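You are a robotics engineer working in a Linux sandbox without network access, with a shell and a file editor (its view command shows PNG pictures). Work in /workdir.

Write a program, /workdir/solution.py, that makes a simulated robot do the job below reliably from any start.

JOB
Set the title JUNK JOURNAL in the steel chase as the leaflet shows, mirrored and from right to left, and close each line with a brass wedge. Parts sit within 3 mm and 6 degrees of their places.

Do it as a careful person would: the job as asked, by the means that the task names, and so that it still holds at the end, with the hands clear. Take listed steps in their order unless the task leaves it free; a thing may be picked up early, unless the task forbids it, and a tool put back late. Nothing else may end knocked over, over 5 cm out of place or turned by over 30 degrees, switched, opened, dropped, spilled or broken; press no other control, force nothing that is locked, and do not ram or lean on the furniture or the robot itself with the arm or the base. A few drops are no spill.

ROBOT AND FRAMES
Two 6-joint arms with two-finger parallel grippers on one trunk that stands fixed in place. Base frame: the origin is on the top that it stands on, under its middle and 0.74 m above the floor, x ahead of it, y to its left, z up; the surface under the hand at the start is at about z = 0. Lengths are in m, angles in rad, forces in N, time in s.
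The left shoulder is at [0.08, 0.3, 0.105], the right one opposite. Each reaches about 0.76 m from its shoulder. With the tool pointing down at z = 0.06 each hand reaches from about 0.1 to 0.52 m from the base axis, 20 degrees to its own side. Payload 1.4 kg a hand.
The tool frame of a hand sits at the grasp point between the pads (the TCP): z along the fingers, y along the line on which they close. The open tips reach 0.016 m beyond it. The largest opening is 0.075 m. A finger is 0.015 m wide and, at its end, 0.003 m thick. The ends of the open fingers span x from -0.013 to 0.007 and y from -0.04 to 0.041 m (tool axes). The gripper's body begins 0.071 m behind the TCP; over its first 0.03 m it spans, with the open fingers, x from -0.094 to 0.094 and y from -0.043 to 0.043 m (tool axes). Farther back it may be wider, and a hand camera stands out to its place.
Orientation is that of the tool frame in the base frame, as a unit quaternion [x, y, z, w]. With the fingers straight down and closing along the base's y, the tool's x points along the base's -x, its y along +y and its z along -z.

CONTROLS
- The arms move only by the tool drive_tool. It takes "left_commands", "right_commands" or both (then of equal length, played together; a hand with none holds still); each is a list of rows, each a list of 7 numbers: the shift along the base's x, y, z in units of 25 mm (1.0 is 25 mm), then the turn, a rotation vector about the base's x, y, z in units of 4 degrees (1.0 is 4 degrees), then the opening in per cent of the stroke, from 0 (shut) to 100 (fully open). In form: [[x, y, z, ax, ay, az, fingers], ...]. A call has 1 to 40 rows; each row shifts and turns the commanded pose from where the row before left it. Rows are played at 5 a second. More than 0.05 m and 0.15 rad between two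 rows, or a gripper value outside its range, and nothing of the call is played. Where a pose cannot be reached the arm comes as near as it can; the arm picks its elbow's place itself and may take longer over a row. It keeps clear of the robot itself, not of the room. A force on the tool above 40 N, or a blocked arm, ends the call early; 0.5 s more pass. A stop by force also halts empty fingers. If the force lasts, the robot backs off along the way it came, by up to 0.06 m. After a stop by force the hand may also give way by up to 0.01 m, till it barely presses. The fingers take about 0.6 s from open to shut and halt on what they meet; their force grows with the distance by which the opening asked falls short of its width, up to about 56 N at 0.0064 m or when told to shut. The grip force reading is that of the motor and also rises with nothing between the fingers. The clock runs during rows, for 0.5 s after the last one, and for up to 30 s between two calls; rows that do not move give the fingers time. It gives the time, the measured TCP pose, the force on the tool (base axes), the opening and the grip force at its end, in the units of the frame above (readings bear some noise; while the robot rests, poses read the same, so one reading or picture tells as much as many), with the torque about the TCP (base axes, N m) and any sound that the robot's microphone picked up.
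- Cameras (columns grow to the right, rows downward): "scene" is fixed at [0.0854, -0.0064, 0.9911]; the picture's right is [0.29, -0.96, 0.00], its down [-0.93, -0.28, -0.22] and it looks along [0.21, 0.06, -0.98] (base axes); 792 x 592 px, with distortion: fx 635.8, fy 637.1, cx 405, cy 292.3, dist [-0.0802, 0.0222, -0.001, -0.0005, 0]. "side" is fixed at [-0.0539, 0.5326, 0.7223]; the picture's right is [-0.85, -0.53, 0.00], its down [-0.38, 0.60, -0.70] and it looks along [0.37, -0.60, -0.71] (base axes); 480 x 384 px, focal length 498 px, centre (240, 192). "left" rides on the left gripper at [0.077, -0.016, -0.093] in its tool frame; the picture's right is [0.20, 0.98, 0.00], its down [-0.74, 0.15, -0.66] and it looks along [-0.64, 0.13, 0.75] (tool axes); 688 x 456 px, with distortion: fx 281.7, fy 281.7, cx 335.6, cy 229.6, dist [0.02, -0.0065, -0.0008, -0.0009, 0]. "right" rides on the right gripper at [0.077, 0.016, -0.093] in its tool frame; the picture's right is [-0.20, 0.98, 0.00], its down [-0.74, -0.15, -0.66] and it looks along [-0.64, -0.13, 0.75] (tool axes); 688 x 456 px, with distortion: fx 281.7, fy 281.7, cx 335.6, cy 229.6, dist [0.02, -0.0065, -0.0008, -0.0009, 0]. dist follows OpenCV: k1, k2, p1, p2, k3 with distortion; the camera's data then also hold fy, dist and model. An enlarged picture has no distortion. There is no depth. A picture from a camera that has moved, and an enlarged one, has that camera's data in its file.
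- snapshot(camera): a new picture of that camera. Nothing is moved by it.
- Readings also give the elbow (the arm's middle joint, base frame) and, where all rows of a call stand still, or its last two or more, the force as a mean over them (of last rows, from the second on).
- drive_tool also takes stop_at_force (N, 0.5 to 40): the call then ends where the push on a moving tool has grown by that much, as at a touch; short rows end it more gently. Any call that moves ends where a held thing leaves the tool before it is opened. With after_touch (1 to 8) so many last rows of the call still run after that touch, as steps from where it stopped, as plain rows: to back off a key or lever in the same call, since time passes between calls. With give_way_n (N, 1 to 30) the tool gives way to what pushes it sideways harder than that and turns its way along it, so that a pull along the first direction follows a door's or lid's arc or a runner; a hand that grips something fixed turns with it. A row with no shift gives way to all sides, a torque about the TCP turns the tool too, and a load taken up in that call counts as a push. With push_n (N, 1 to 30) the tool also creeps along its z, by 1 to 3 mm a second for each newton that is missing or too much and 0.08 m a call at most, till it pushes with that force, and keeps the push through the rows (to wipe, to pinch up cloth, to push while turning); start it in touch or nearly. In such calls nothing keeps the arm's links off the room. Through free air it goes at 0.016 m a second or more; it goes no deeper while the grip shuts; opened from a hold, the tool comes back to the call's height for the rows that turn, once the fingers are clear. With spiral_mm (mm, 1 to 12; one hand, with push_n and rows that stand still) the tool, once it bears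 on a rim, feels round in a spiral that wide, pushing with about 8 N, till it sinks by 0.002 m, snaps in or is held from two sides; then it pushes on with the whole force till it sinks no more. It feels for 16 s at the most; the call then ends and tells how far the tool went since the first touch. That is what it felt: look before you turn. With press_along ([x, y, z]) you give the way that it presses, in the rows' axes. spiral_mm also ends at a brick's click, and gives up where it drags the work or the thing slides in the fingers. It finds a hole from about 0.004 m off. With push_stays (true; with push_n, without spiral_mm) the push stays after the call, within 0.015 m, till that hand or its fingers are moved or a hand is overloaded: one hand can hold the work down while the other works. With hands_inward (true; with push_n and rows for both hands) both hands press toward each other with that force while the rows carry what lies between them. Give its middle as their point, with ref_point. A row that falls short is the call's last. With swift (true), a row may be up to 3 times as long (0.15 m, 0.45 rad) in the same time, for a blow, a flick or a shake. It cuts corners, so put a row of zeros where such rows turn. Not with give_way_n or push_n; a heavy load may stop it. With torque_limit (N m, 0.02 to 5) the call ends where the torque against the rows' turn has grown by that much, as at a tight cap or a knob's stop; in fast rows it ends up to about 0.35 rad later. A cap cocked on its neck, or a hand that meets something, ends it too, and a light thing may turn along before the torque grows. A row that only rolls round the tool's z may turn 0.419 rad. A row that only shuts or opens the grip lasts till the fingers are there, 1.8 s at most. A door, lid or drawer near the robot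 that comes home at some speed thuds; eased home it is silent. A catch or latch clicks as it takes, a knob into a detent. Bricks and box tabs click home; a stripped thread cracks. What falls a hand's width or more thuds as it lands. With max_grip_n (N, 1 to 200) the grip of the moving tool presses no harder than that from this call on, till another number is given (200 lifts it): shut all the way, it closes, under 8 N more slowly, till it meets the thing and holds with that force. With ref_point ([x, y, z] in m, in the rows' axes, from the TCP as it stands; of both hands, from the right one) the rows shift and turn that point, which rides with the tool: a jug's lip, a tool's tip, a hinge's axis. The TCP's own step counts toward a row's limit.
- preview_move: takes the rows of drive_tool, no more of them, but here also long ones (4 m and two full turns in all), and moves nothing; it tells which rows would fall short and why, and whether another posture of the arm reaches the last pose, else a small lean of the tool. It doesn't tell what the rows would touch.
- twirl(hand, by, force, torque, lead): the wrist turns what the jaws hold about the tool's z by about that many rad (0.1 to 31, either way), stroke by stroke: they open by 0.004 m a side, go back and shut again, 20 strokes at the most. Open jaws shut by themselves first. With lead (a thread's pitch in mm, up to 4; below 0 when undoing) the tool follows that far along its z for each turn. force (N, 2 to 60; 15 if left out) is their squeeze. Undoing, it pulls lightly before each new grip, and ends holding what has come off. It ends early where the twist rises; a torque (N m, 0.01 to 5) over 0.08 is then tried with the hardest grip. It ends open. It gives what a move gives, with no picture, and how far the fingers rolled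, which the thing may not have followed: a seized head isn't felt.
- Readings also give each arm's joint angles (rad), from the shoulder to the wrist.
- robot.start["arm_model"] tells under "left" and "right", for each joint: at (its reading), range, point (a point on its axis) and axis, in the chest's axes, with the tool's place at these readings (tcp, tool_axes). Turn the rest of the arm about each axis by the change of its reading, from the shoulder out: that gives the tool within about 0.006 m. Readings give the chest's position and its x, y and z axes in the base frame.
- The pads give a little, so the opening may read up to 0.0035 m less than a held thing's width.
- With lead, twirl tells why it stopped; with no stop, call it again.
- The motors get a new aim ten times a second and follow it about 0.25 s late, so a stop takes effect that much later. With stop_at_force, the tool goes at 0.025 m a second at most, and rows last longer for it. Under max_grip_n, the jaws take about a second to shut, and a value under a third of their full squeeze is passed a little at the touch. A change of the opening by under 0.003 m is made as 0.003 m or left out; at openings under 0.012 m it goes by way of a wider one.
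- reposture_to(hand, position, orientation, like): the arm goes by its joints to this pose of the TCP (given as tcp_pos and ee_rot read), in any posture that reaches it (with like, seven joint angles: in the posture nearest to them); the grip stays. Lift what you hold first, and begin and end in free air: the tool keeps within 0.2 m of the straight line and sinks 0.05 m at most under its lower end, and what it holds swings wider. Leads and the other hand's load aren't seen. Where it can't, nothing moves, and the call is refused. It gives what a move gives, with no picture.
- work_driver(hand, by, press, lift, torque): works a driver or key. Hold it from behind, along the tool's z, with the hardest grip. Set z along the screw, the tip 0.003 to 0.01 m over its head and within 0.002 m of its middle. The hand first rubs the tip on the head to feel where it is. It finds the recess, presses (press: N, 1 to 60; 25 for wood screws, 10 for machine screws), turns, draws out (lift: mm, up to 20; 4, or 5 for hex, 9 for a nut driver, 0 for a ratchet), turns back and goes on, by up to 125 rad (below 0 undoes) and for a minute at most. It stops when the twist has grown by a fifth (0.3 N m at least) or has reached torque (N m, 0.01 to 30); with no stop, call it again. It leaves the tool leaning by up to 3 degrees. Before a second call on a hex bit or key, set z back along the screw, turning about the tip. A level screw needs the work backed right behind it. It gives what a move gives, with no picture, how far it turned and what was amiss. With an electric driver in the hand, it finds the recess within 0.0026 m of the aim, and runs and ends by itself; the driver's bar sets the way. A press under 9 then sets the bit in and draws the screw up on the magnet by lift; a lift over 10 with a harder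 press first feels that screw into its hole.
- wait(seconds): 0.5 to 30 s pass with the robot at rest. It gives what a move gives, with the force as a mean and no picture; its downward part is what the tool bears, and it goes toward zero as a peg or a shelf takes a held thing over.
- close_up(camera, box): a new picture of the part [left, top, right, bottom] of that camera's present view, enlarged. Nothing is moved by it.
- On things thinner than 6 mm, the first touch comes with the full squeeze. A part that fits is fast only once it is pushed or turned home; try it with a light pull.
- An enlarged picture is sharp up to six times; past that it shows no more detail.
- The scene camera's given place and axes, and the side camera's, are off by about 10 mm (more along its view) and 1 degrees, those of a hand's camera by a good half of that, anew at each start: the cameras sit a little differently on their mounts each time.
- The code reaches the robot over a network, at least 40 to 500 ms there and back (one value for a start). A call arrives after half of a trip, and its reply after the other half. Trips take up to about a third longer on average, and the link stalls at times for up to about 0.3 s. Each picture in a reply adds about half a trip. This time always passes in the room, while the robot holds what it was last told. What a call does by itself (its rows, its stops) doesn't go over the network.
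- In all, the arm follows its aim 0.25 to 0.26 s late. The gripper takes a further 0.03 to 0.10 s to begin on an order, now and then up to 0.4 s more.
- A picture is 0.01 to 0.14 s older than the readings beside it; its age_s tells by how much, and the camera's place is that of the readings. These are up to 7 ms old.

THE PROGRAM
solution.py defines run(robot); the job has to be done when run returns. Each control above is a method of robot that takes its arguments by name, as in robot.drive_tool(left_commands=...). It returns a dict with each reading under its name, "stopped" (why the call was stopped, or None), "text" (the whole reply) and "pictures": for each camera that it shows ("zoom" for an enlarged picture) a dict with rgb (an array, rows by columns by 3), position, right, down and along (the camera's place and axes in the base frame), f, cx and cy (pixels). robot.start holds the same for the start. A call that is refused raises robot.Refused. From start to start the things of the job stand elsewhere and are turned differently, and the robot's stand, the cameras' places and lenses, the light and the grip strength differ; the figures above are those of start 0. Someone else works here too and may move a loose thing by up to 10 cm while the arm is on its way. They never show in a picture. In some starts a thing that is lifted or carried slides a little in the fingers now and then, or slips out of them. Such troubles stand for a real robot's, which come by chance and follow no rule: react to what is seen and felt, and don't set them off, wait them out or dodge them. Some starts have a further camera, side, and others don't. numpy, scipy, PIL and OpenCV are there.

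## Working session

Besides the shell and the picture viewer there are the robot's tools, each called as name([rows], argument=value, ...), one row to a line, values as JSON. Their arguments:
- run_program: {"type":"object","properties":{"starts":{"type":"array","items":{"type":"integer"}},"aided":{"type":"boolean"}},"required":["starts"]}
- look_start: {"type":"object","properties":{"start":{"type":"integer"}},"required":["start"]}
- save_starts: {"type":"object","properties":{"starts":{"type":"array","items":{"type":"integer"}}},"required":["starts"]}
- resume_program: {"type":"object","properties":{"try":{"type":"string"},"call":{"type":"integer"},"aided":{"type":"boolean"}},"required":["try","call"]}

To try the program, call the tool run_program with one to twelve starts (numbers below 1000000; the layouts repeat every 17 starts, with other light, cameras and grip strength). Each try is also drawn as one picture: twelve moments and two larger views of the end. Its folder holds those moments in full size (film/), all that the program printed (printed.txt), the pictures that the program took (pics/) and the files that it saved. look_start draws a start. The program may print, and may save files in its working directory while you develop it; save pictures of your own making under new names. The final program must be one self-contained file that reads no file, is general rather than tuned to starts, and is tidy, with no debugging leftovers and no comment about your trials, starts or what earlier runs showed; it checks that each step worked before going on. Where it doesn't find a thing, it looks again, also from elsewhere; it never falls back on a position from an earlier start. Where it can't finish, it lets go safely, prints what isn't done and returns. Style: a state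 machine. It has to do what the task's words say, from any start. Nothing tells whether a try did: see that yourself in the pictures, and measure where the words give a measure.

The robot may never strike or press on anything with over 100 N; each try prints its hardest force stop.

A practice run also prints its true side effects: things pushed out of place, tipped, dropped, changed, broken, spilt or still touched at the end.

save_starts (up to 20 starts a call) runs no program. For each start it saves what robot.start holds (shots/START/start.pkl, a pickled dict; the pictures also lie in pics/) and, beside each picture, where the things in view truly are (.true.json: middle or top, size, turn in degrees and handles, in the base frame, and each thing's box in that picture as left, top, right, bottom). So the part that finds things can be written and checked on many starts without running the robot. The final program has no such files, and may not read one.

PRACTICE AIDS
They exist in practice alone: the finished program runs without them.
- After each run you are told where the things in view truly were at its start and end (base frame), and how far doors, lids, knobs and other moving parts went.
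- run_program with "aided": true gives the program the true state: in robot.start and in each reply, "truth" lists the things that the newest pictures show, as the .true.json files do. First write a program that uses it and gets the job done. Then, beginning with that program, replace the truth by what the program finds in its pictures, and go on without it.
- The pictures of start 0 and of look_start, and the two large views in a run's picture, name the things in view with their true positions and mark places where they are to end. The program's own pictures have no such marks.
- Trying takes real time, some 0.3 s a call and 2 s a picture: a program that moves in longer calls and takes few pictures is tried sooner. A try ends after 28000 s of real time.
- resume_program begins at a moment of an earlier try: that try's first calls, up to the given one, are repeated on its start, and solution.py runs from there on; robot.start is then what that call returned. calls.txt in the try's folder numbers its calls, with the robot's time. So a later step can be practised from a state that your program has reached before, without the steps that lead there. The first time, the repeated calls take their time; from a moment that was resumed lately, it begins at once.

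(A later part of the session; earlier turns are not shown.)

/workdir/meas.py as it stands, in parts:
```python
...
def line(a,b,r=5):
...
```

View /workdir/start0/pics/000_scene.png

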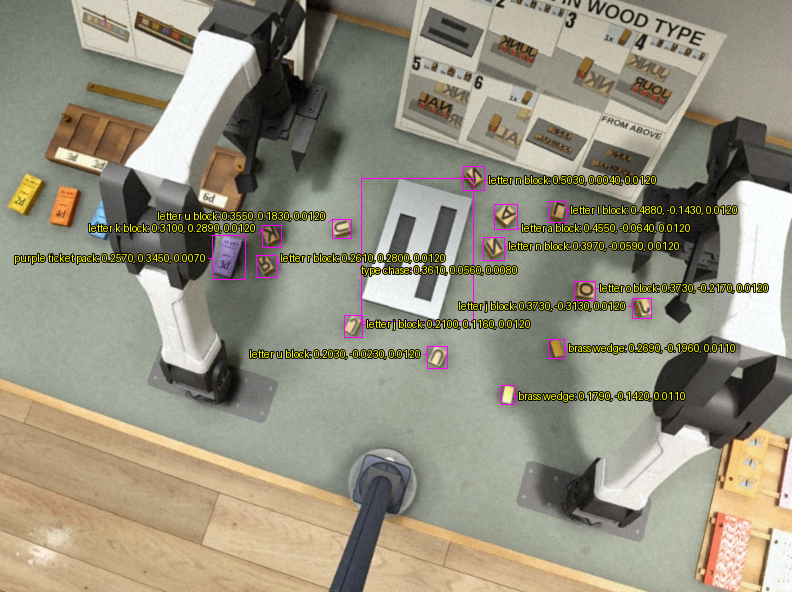

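View /workdir/pics/layouts.png

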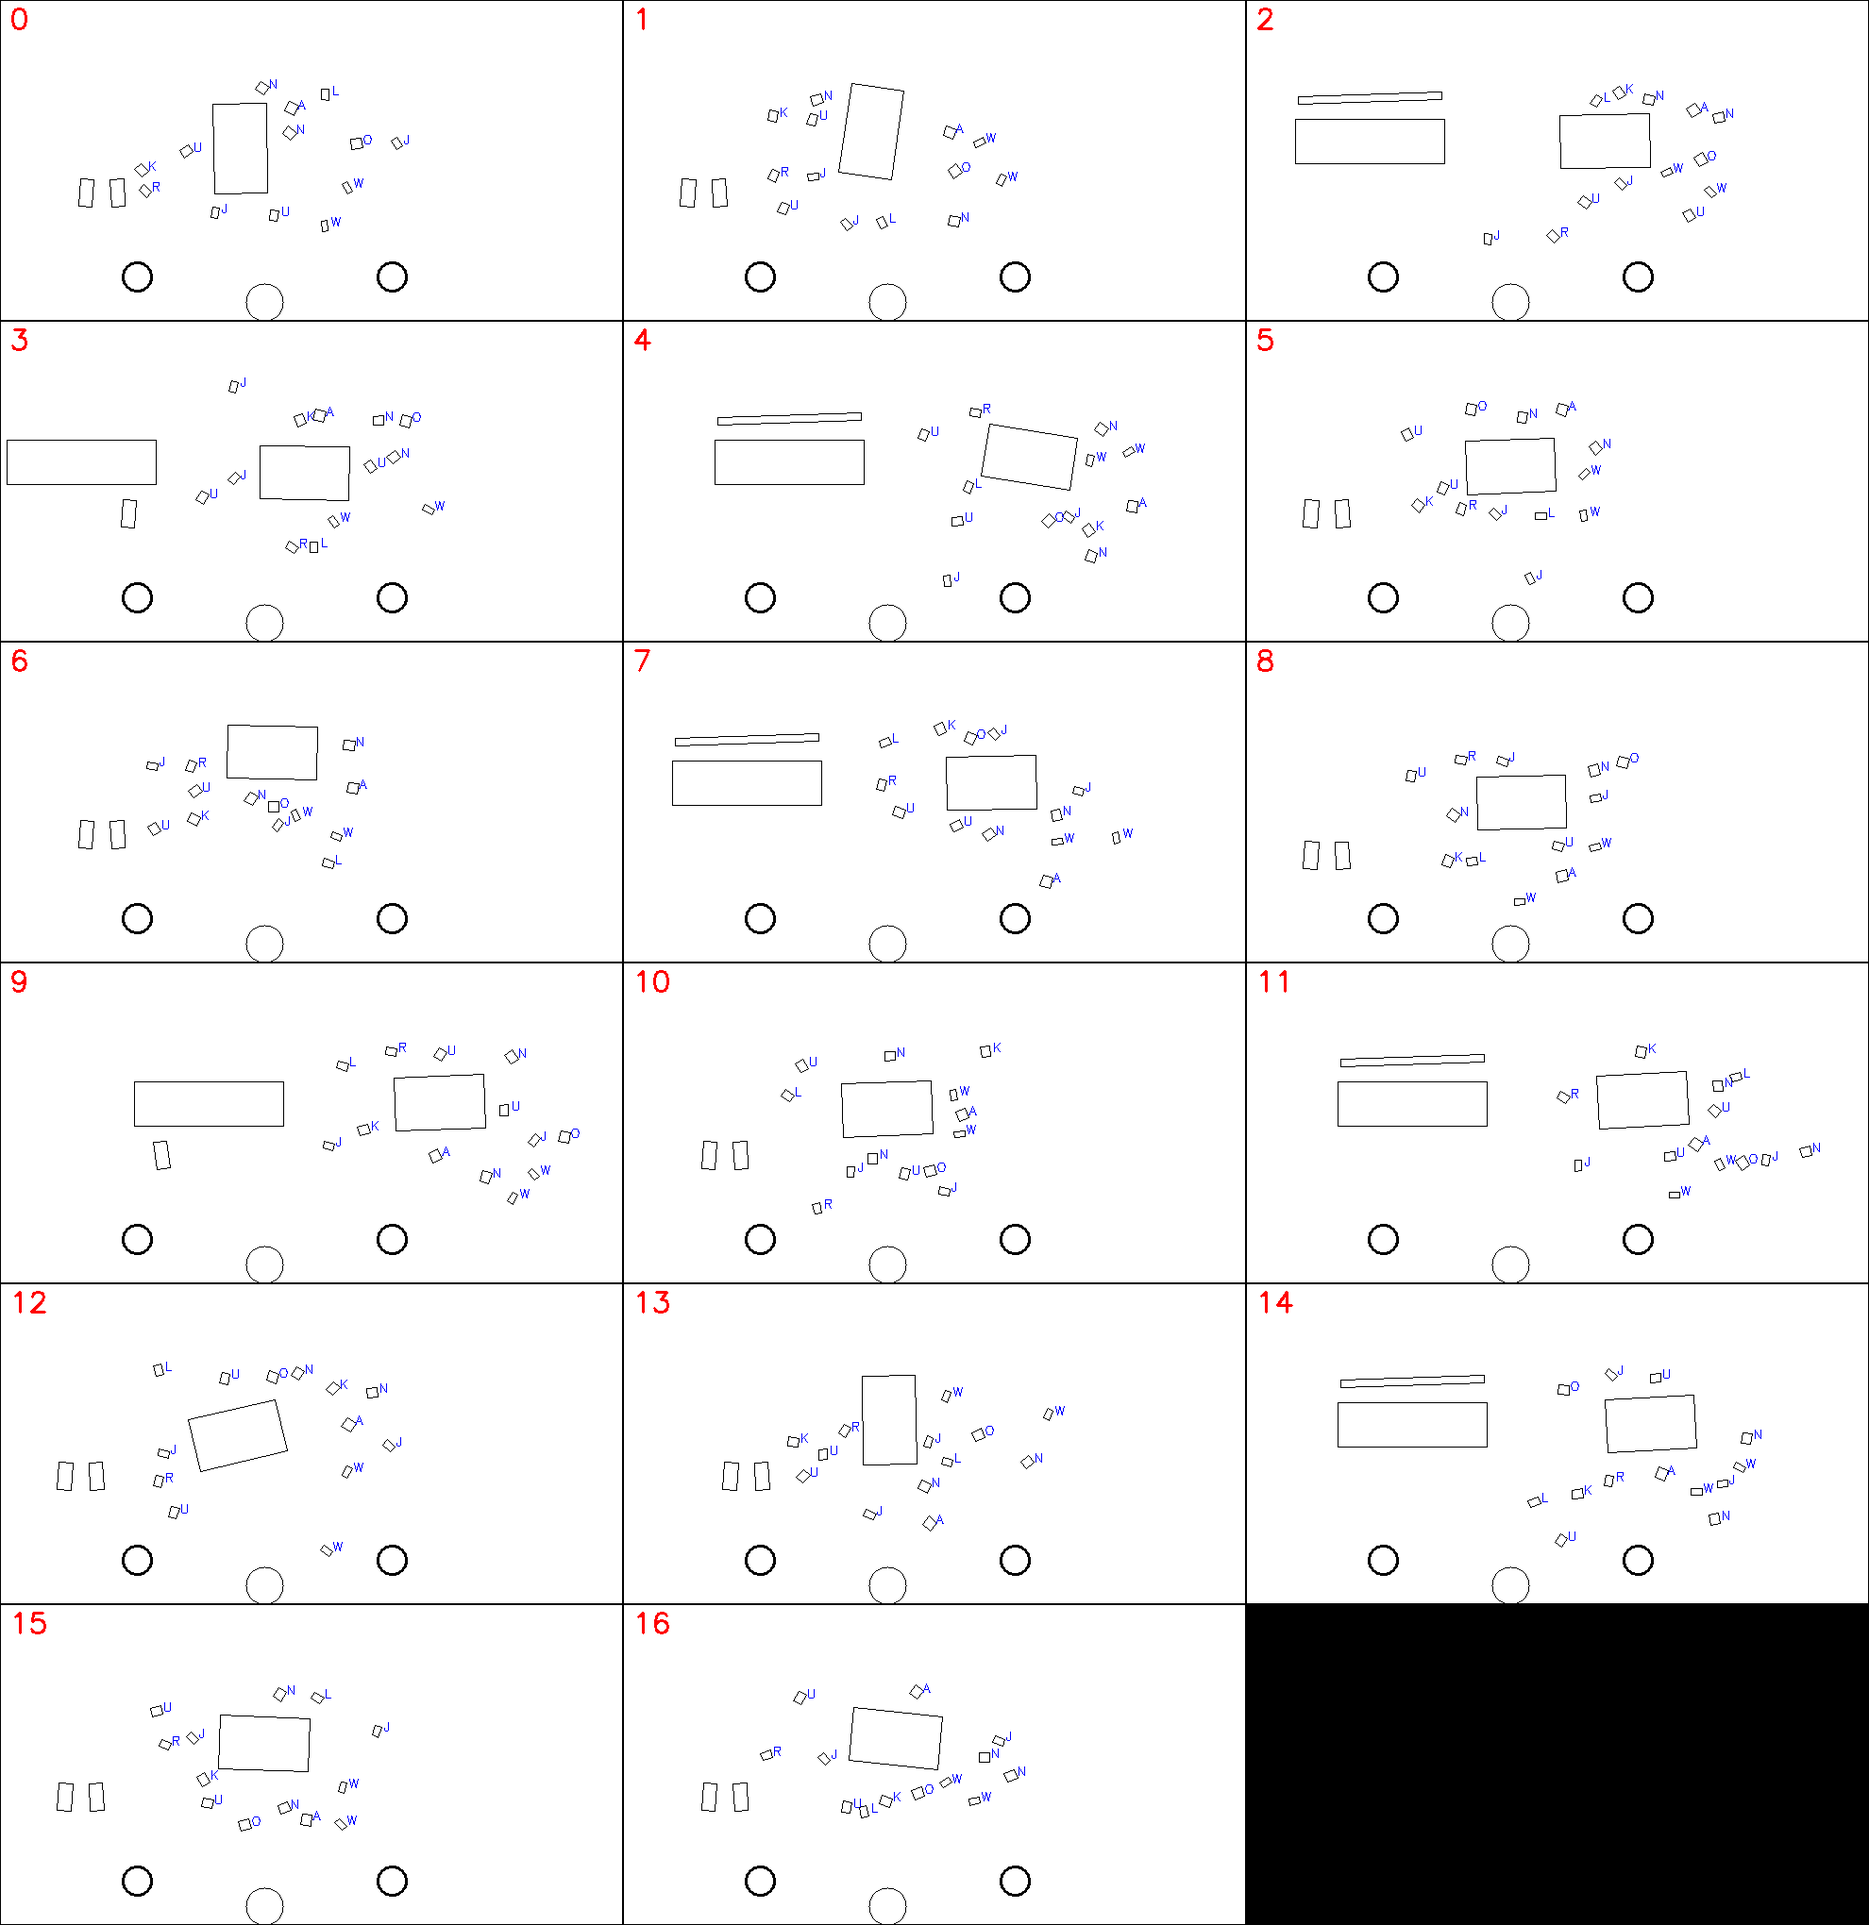

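```bash
cd /workdir && ls pics runs/005_start5 runs/010_start22 && python3 -c "
import pickle
d=pickle.load(open('shots/0/start.pkl','rb'))
print(d.keys()); print(d['arm_model']); print({k:{a:b for a,b in v.items() if a!='rgb'} for k,v in d['pictures'].items()})
"; cat shots/0/pics/000_scene.true.json | head -c 1500
```

```text
pics:
a.png
b.png
layouts.png
leaf.png
parts.png
survey0.png
survey1.png
survey2.png

runs/005_start5:
calls.txt
film
film.png
log.pkl
pics
printed.txt
solution.py

runs/010_start22:
calls.txt
film
film.png
log.pkl
pics
printed.txt
solution.py
dict_keys(['stopped', 'text', 'time', 'left_tcp_pos', 'left_ee_rot', 'left_force', 'left_wrist_torque', 'left_opening', 'left_grasp_force', 'left_joint angles', 'left_elbow', 'right_tcp_pos', 'right_ee_rot', 'right_force', 'right_wrist_torque', 'right_opening', 'right_grasp_force', 'right_joint angles', 'right_elbow', 'chest position', 'chest axes', 'pictures', 'arm_model'])
{'left': {'at': [0.00855, 0.43424, 0.0, 1.28578, 1.42558, 1.56155, 0.01065], 'range': [[-2.58309, 3.01942], [-1.53589, 2.05949], [0.0, 0.0], [0.03491, 3.05433], [-1.53589, 1.53589], [0.03491, 3.10669], [-2.05949, 2.05949]], 'point': [[0.06, 0.3, -0.0409], [0.08, 0.2998, 0.0], [0.08, 0.2998, 0.0], [0.1911, 0.2989, 0.2395], [0.4423, 0.2967, 0.2624], [0.4815, 0.2964, 0.1882], [0.4418, 0.2964, 0.1531]], 'axis': [[0.0, 0.0, -1.0], [0.0085, 1.0, 0.0], [0.0, 0.0, 0.0], [0.0085, 1.0, 0.0], [0.0085, 1.0, 0.0], [1.0, -0.0085, -0.0042], [0.0043, 0.0091, 1.0]], 'slides': [False, False, False, False, False, False, False], 'tcp': [0.3972, 0.2951, 0.0223], 'tool_axes': [[-1.0, -0.0021, 0.0043], [-0.0022, 1.0, -0.0091], [-0.0043, -0.0091, -1.0]]}, 'right': {'at': [0.0075, 0.44471, 0.0, 1.28491, 1.42262, 1.56434, 0.01222], 'range': [[-2.58309, 3.01942],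 [-1.53589, 2.05949], [0.0, 0.0], [0.03491, 3.05433], [-1.53589, 1.53589], [0.03491, 3.10669], [-2.05949, 2.05949]], 'point': [[0.06, -0.3, -0.0409], [0.08, -0.2998, 0.0], [0.08, -0.2998, 0.0], [0.1936, -0.299, 0.2383], [0.445, -0.2971, 0.2588], [0.4837, -0.2968, 0.1844], [0.4438, -0.2969, 0.1495]], 'axis': [[0.0, 0.0, 1.0], [-0.0076, 1.0, 0.0], [0.0, 0.0, 0.0], [-0.0076, 1.0, 0.0], [-0.0076, 1.0, 0.0], [-0.9999, -0.0076, 0.0106], [-0.0107, 0.0063, -0.9999]], 'slides': [False, False, False, False, False, False, False], 'tcp': [0.3984, -0.2958, 0.019], 'tool_axes': [[-0.9999, 0.0047, 0.0107], [0.0047, 1.0, 0.0062], [-0.0107, 0.0063, -0.9999]]}}
{'scene': {'position': array([ 0.0854, -0.0064,  0.9911]), 'right': array([ 0.2901, -0.957 ,  0.    ]), 'down': array([-0.934 , -0.2831, -0.2181]), 'along': array([ 0.2087,  0.0633, -0.9759]), 'f': 635.8, 'cx': 405.0, 'cy': 292.3, 'fy': 637.1, 'dist': array([-0.0802,  0.0222, -0.001 , -0.0005,  0.    ]), 'model': 'radial', 'age_s': 0.018}, 'right': {'position': array([ 0.3225, -0.2804,  0.2176]), 'right': array([0.2075, 0.9782, 0.0036]), 'down': array([ 0.7453, -0.1605,  0.6472]), 'along': array([ 0.6337, -0.1316, -0.7623]), 'f': 281.7, 'cx': 335.6, 'cy': 229.6, 'fy': 281.7, 'dist': array([ 0.02  , -0.0065, -0.0008, -0.0009,  0.    ]), 'model': 'radial', 'age_s': 0.036}, 'left': {'position': array([0.3207, 0.2796, 0.2208]), 'right': array([-0.2047,  0.9788, -0.0082]), 'down': array([0.7416, 0.1606, 0.6513]), 'along': array([ 0.6389,  0.1273, -0.7587]), 'f': 281.7, 'cx': 335.6, 'cy': 229.6, 'fy': 281.7, 'dist': array([ 0.02  , -0.0065, -0.0008, -0.0009,  0.    ]), 'model': 'radial', 'age_s': 0.036}, 'side': {'position': array([-0.0539,  0.5326,  0.7223]), 'right': array([-0.8479, -0.5301,  0.    ]), 'down': array([-0.3769,  0.6029,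 -0.7031]), 'along': array([ 0.3727, -0.5962, -0.7111]), 'f': 497.8, 'cx': 240.0, 'cy': 192.0, 'age_s': 0.021}}
{"time_s": 0.0, "things": [{"name": "type chase", "centre": [0.361, 0.056, 0.008], "size": [0.21, 0.125, 0.016], "yaw": 1.0, "tilt": 0, "foot_top_z": [0.0, 0.016], "box": [361, 178, 473, 321]}, {"name": "letter j block", "centre": [0.373, -0.313, 0.012], "size": [0.016, 0.025, 0.023], "yaw": -57.0, "tilt": 0, "foot_top_z": [0.0, 0.023], "box": [632, 298, 651, 318]}, {"name": "letter u block", "centre": [0.355, 0.183, 0.012], "size": [0.02, 0.025, 0.023], "yaw": -147.0, "tilt": 0, "foot_top_z": [0.0, 0.023], "box": [332, 219, 351, 238]}, {"name": "letter n block", "centre": [0.397, -0.059, 0.012], "size": [0.022, 0.025, 0.023], "yaw": -43.0, "tilt": 0, "foot_top_z": [0.0, 0.023], "box": [483, 237, 504, 260]}, {"name": "letter k block", "centre": [0.31, 0.289, 0.012], "size": [0.021, 0.025, 0.023], "yaw": -47.0, "tilt": 0, "foot_top_z": [0.0, 0.023], "box": [262, 225, 281, 247]}, {"name": "brass wedge", "centre": [0.179, -0.142, 0.011], "size": [0.014, 0.025, 0.022], "yaw": 94.0, "tilt": 0, "foot_top_z": [0.0, 0.022], "box": [501, 385, 514, 404]}, {"name": "letter j block", "centre": [0.21, 0.116, 0.012], "size": [0.016, 0.025, 0.023], "yaw": 79.0, "tilt": 0, "foot_top_z": [0.0, 0.023], "box": [344, 315, 362, 337]}, {"name": "letter o block", "centre": [0.373, -0.217, 0.012], "size": [0.023, 0.025, 0.023], "yaw": 9.0, "tilt": 0, "foot_top_z": [0.0, 0.023], "box": [574, 281, 595, 300]}, {"name": "letter u block", "centre": [0.203, -0.023, 0.012], "size": [0.02, 0.025, 0.023], "y
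```

```bash
cd /workdir && python3 -c "
import pickle,cv2,numpy as np
st,L=pickle.load(open('runs/005_start5/log.pkl','rb'))
for i,l in enumerate(L): print(i,l['tag'],l['side'],l['box'],l['read'][l['side']+'_opening'],np.round(l['read'][l['side']+'_tcp_pos'],3))
im=np.vstack([np.hstack([L[i]['pic']['rgb'] for i in r]) for r in ((0,2),(3,5))])
cv2.imwrite('pics/a.png',im[:,:,::-1])
ims=[]
for r in ('010_start22','010_start42'):
  st,L=pickle.load(open('runs/%s/log.pkl'%r,'rb'))
  Z=[l for l in L if isinstance(l['tag'],dict) and l['cam']!='scene']
  print(len(Z))
  ims+=[cv2.resize(l['pic']['rgb'],(344,228),interpolation=cv2.INTER_AREA) for l in Z[::2][:10]]
cv2.imwrite('pics/b.png',np.vstack([np.hstack(ims[i*4:i*4+4]) for i in range(len(ims)//4)])[:,:,::-1])
"
```

```text
0 grip100 right None 0.075 [ 0.398 -0.295  0.124]
1 grip60 right None 0.0449 [ 0.398 -0.295  0.124]
2 grip45 right None 0.034 [ 0.398 -0.295  0.124]
3 grip45z right [240, 120, 440, 252] 0.034 [ 0.398 -0.295  0.124]
4 grip33 right None 0.025 [ 0.398 -0.295  0.124]
5 grip20 right None 0.0149 [ 0.398 -0.295  0.124]
6 grip0 right None 0.0 [ 0.398 -0.295  0.124]
7 grip0z right [240, 120, 440, 252] 0.0 [ 0.398 -0.295  0.124]
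8 chase right None 0.075 [ 0.403 -0.049  0.082]
9 chase right None 0.075 [ 0.396 -0.014  0.062]
10 chase right None 0.075 [0.395 0.004 0.062]
11 chase right None 0.075 [ 0.36  -0.025  0.056]
12 chase right None 0.075 [ 0.376 -0.022  0.058]
13 grip100 left None 0.075 [0.396 0.295 0.121]
14 grip60 left None 0.0449 [0.396 0.295 0.121]
15 grip45 left None 0.034 [0.396 0.295 0.121]
16 grip45z left [240, 120, 440, 252] 0.034 [0.396 0.295 0.121]
17 grip33 left None 0.025 [0.396 0.295 0.121]
18 grip20 left None 0.0149 [0.396 0.295 0.121]
19 grip0 left None 0.0 [0.396 0.295 0.121]
20 grip0z left [240, 120, 440, 252] 0.0 [0.396 0.295 0.121]
21 chase left None 0.0748 [0.414 0.053 0.072]
22 chase left None 0.0748 [ 0.34  -0.049  0.081]
23 chase left None 0.0748 [ 0.319 -0.027  0.076]
24 chase left None 0.0748 [ 0.352 -0.027  0.062]Traceback (most recent call last):
  File "<string>", line 5, in <module>
    im=np.vstack([np.hstack([L[i]['pic']['rgb'] for i in r]) for r in ((0,2),(3,5))])
                  ~~~~~~~~~^^^^^^^^^^^^^^^^^^^^^^^^^^^^^^^^^
    return _nx.concatenate(arrs, 1, dtype=dtype, casting=casting)
           ~~~~~~~~~~~~~~~^^^^^^^^^^^^^^^^^^^^^^^^^^^^^^^^^^^^^^^
ValueError: all the input array dimensions except for the concatenation axis must match exactly, but along dimension 0, the array at index 0 has size 452 and the array at index 1 has size 456
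```

View /workdir/pics/a.png

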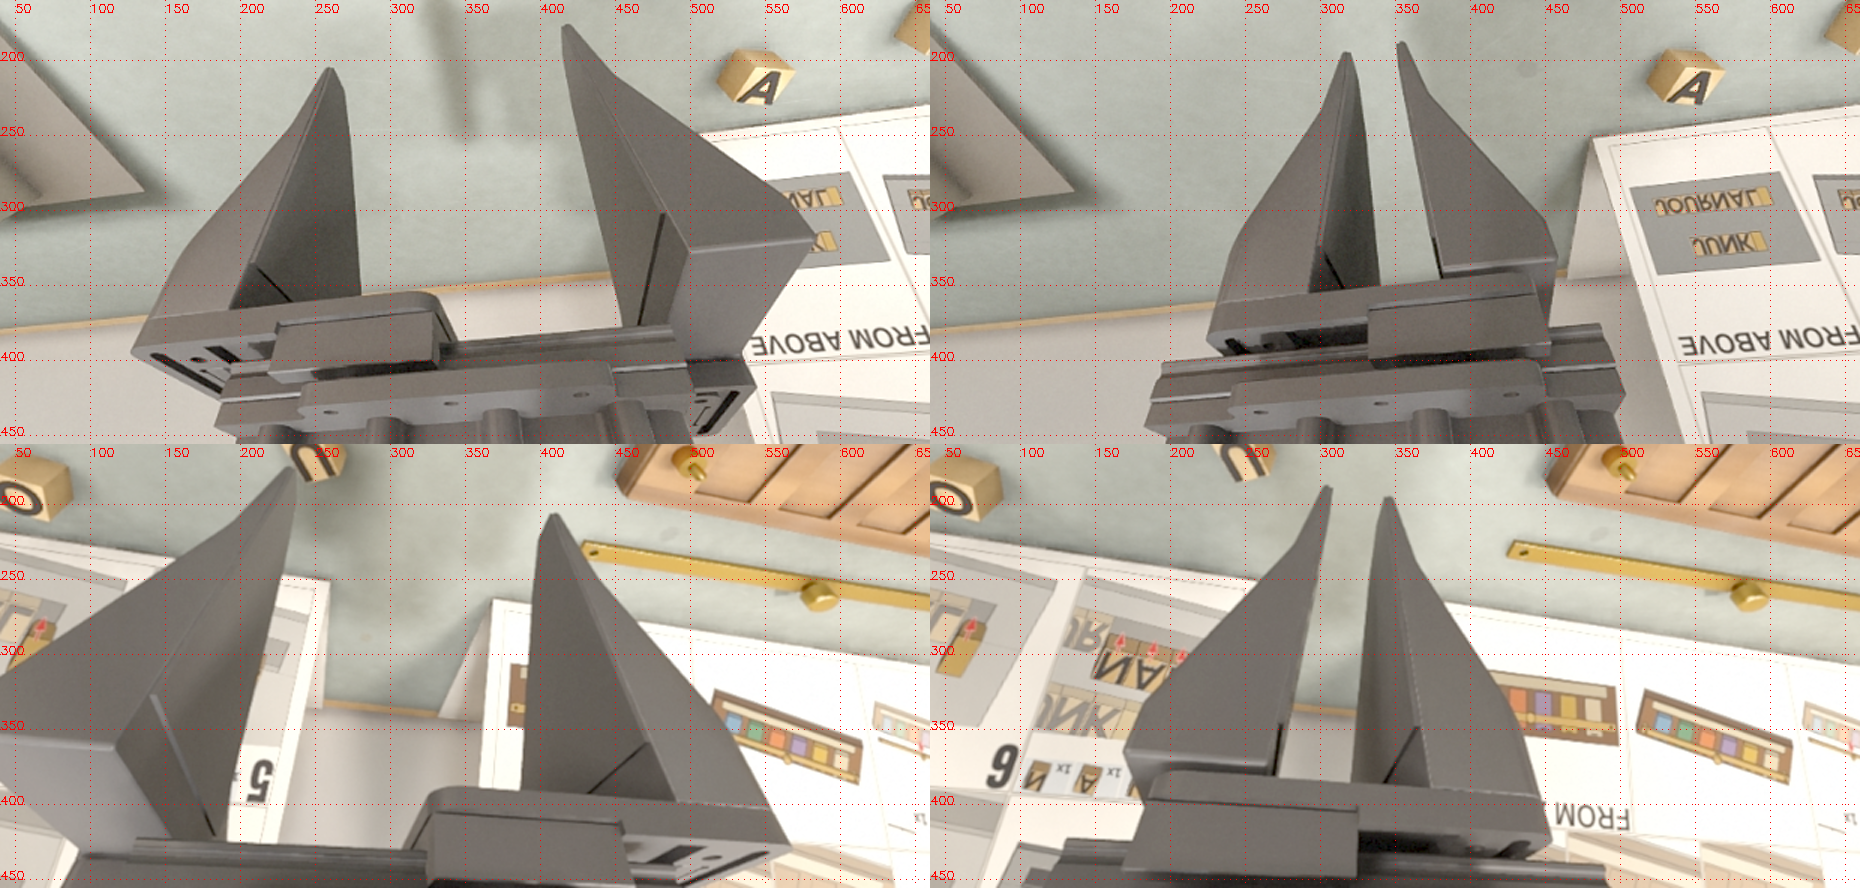

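View /workdir/pics/b.png

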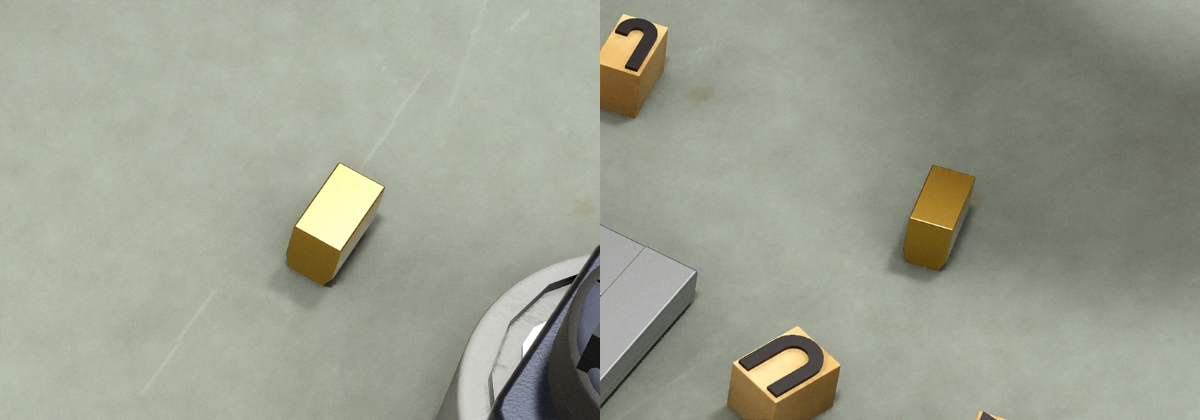

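```bash
cd /workdir && python3 -c "
import pickle,cv2,numpy as np
ims=[]
for r in ('010_start22','010_start42'):
  st,L=pickle.load(open('runs/%s/log.pkl'%r,'rb'))
  Z=[l for l in L if isinstance(l['tag'],dict) and l['cam']!='scene']
  print(len(Z),Z[0]['pic']['rgb'].shape,Z[0]['pic']['f'],Z[0]['box'])
  ims+=[cv2.resize(l['pic']['rgb'],(344,228),interpolation=cv2.INTER_AREA) for l in Z[::2][:8]]
  Z=[l for l in L if isinstance(l['tag'],dict) and l['cam']=='scene']
  print(len(Z),Z[0]['pic']['rgb'].shape,Z[0]['pic']['f'],Z[0]['box'])
  ims+=[cv2.resize(l['pic']['rgb'],(344,228),interpolation=cv2.INTER_AREA) for l in Z[:4]]
cv2.imwrite('pics/b.png',np.vstack([np.hstack(ims[i*4:i*4+4]) for i in range(len(ims)//4)])[:,:,::-1])
"
```

```text
21 (452, 688, 3) 1150.0 [22, 0, 192, 112]
13 (588, 792, 3) 4257.7 [266, 446, 398, 544]
13 (452, 688, 3) 1135.8 [74, 34, 244, 147]
13 (588, 792, 3) 4230.0 [395, 211, 527, 310]
```

View /workdir/pics/b.png

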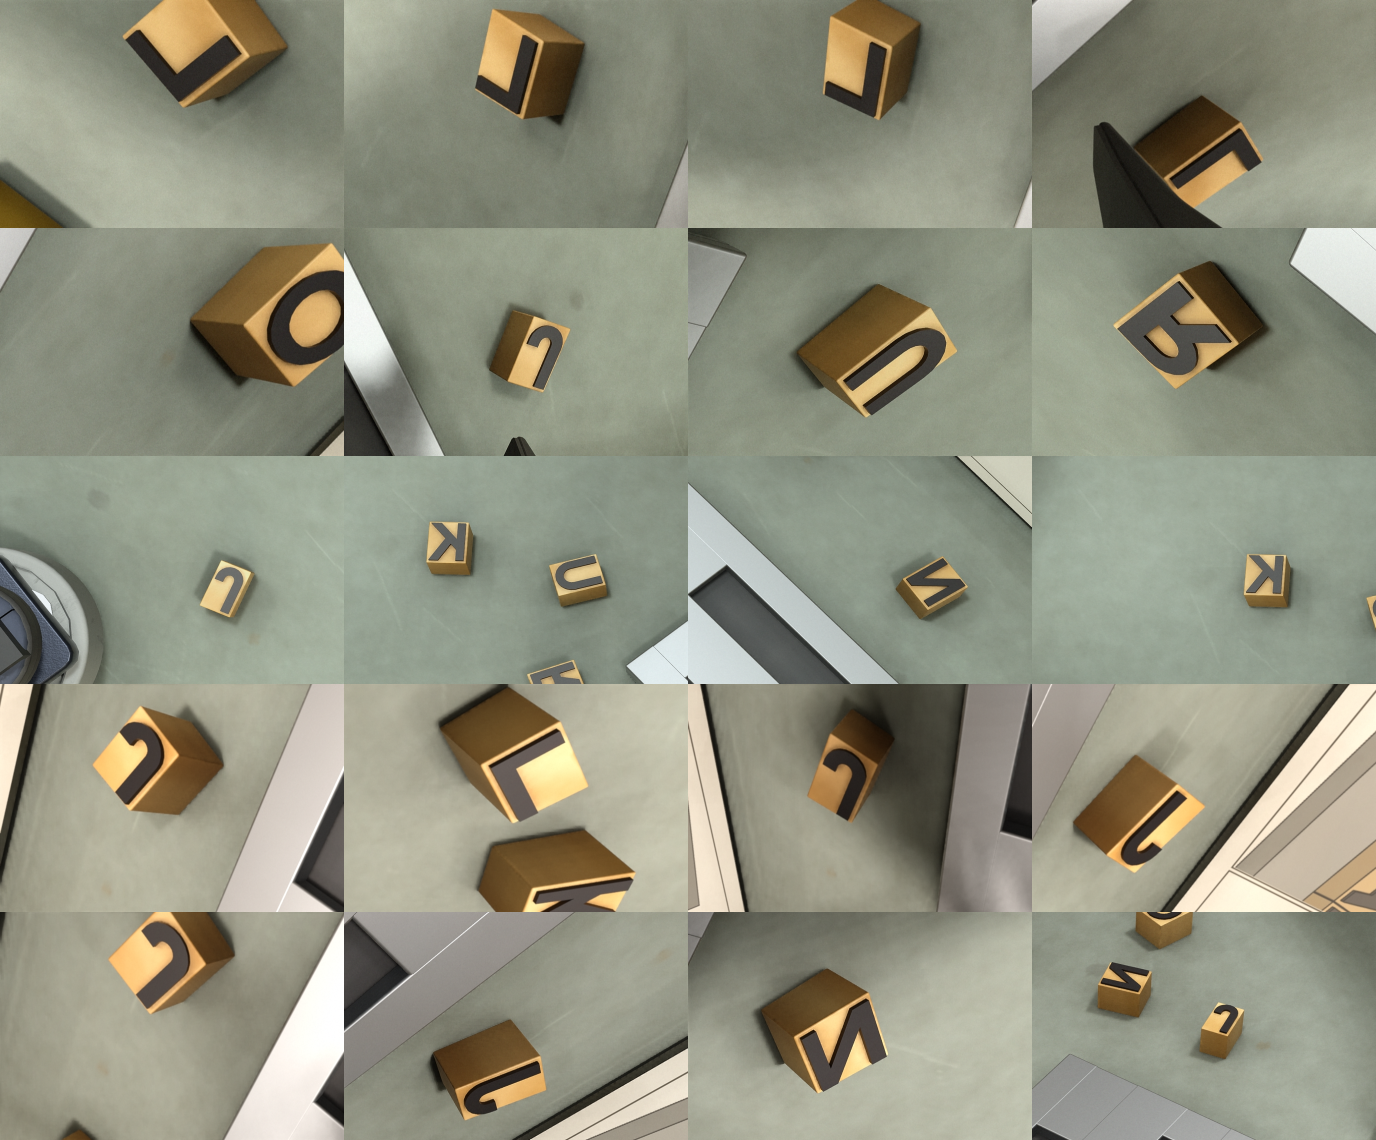

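```bash
cd /workdir && cat > f1.py <<'E'
import pickle,cv2,numpy as np
st,L=pickle.load(open('runs/005_start5/log.pkl','rb'))
ims=[]
for i in (3,7,16,20):
    p=L[i]['pic'];im=p['rgb'][:452,:,::-1].copy()
    im=np.clip(255*(im/255.)**.6,0,255).astype(np.uint8)
    for x in range(0,688,50): cv2.line(im,(x,0),(x,8),(0,0,255));cv2.putText(im,str(x),(x,20),0,.35,(0,0,255))
    for y in range(0,452,50): cv2.line(im,(0,y),(8,y),(0,0,255));cv2.putText(im,str(y),(10,y+4),0,.35,(0,0,255))
    ims.append(im);print({k:v for k,v in p.items() if k!='rgb'})
print({k:v for k,v in L[2]['pic'].items() if k!='rgb'})
cv2.imwrite('pics/a.png',np.vstack([np.hstack(ims[:2]),np.hstack(ims[2:])]))
E
python3 f1.py
```

```text
{'position': array([ 0.3209, -0.2799,  0.2179]), 'right': array([0.2025, 0.9793, 0.0052]), 'down': array([ 0.7482, -0.1582,  0.6443]), 'along': array([ 0.6317, -0.1265, -0.7648]), 'f': 968.6, 'cx': 328.7, 'cy': 375.3, 'age_s': 0.042}
{'position': array([ 0.3209, -0.2799,  0.2179]), 'right': array([0.2023, 0.9793, 0.0052]), 'down': array([ 0.7483, -0.1581,  0.6443]), 'along': array([ 0.6317, -0.1264, -0.7648]), 'f': 968.6, 'cx': 328.7, 'cy': 375.3, 'age_s': 0.039}
{'position': array([0.3194, 0.2794, 0.2146]), 'right': array([-0.2021,  0.9794, -0.0052]), 'down': array([0.7441, 0.1571, 0.6494]), 'along': array([ 0.6368,  0.1273, -0.7604]), 'f': 968.6, 'cx': 328.7, 'cy': 375.3, 'age_s': 0.043}
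{'position': array([0.3194, 0.2794, 0.2146]), 'right': array([-0.2019,  0.9794, -0.0053]), 'down': array([0.7441, 0.1569, 0.6495]), 'along': array([ 0.6369,  0.1272, -0.7604]), 'f': 968.6, 'cx': 328.7, 'cy': 375.3, 'age_s': 0.041}
{'position': array([ 0.3209, -0.2799,  0.2179]), 'right': array([0.2025, 0.9793, 0.0052]), 'down': array([ 0.7482, -0.1582,  0.6443]), 'along': array([ 0.6317, -0.1265, -0.7648]), 'f': 281.7, 'cx': 335.6, 'cy': 229.6, 'fy': 281.7, 'dist': array([ 0.02  , -0.0065, -0.0008, -0.0009,  0.    ]), 'model': 'radial', 'age_s': 0.05}
```

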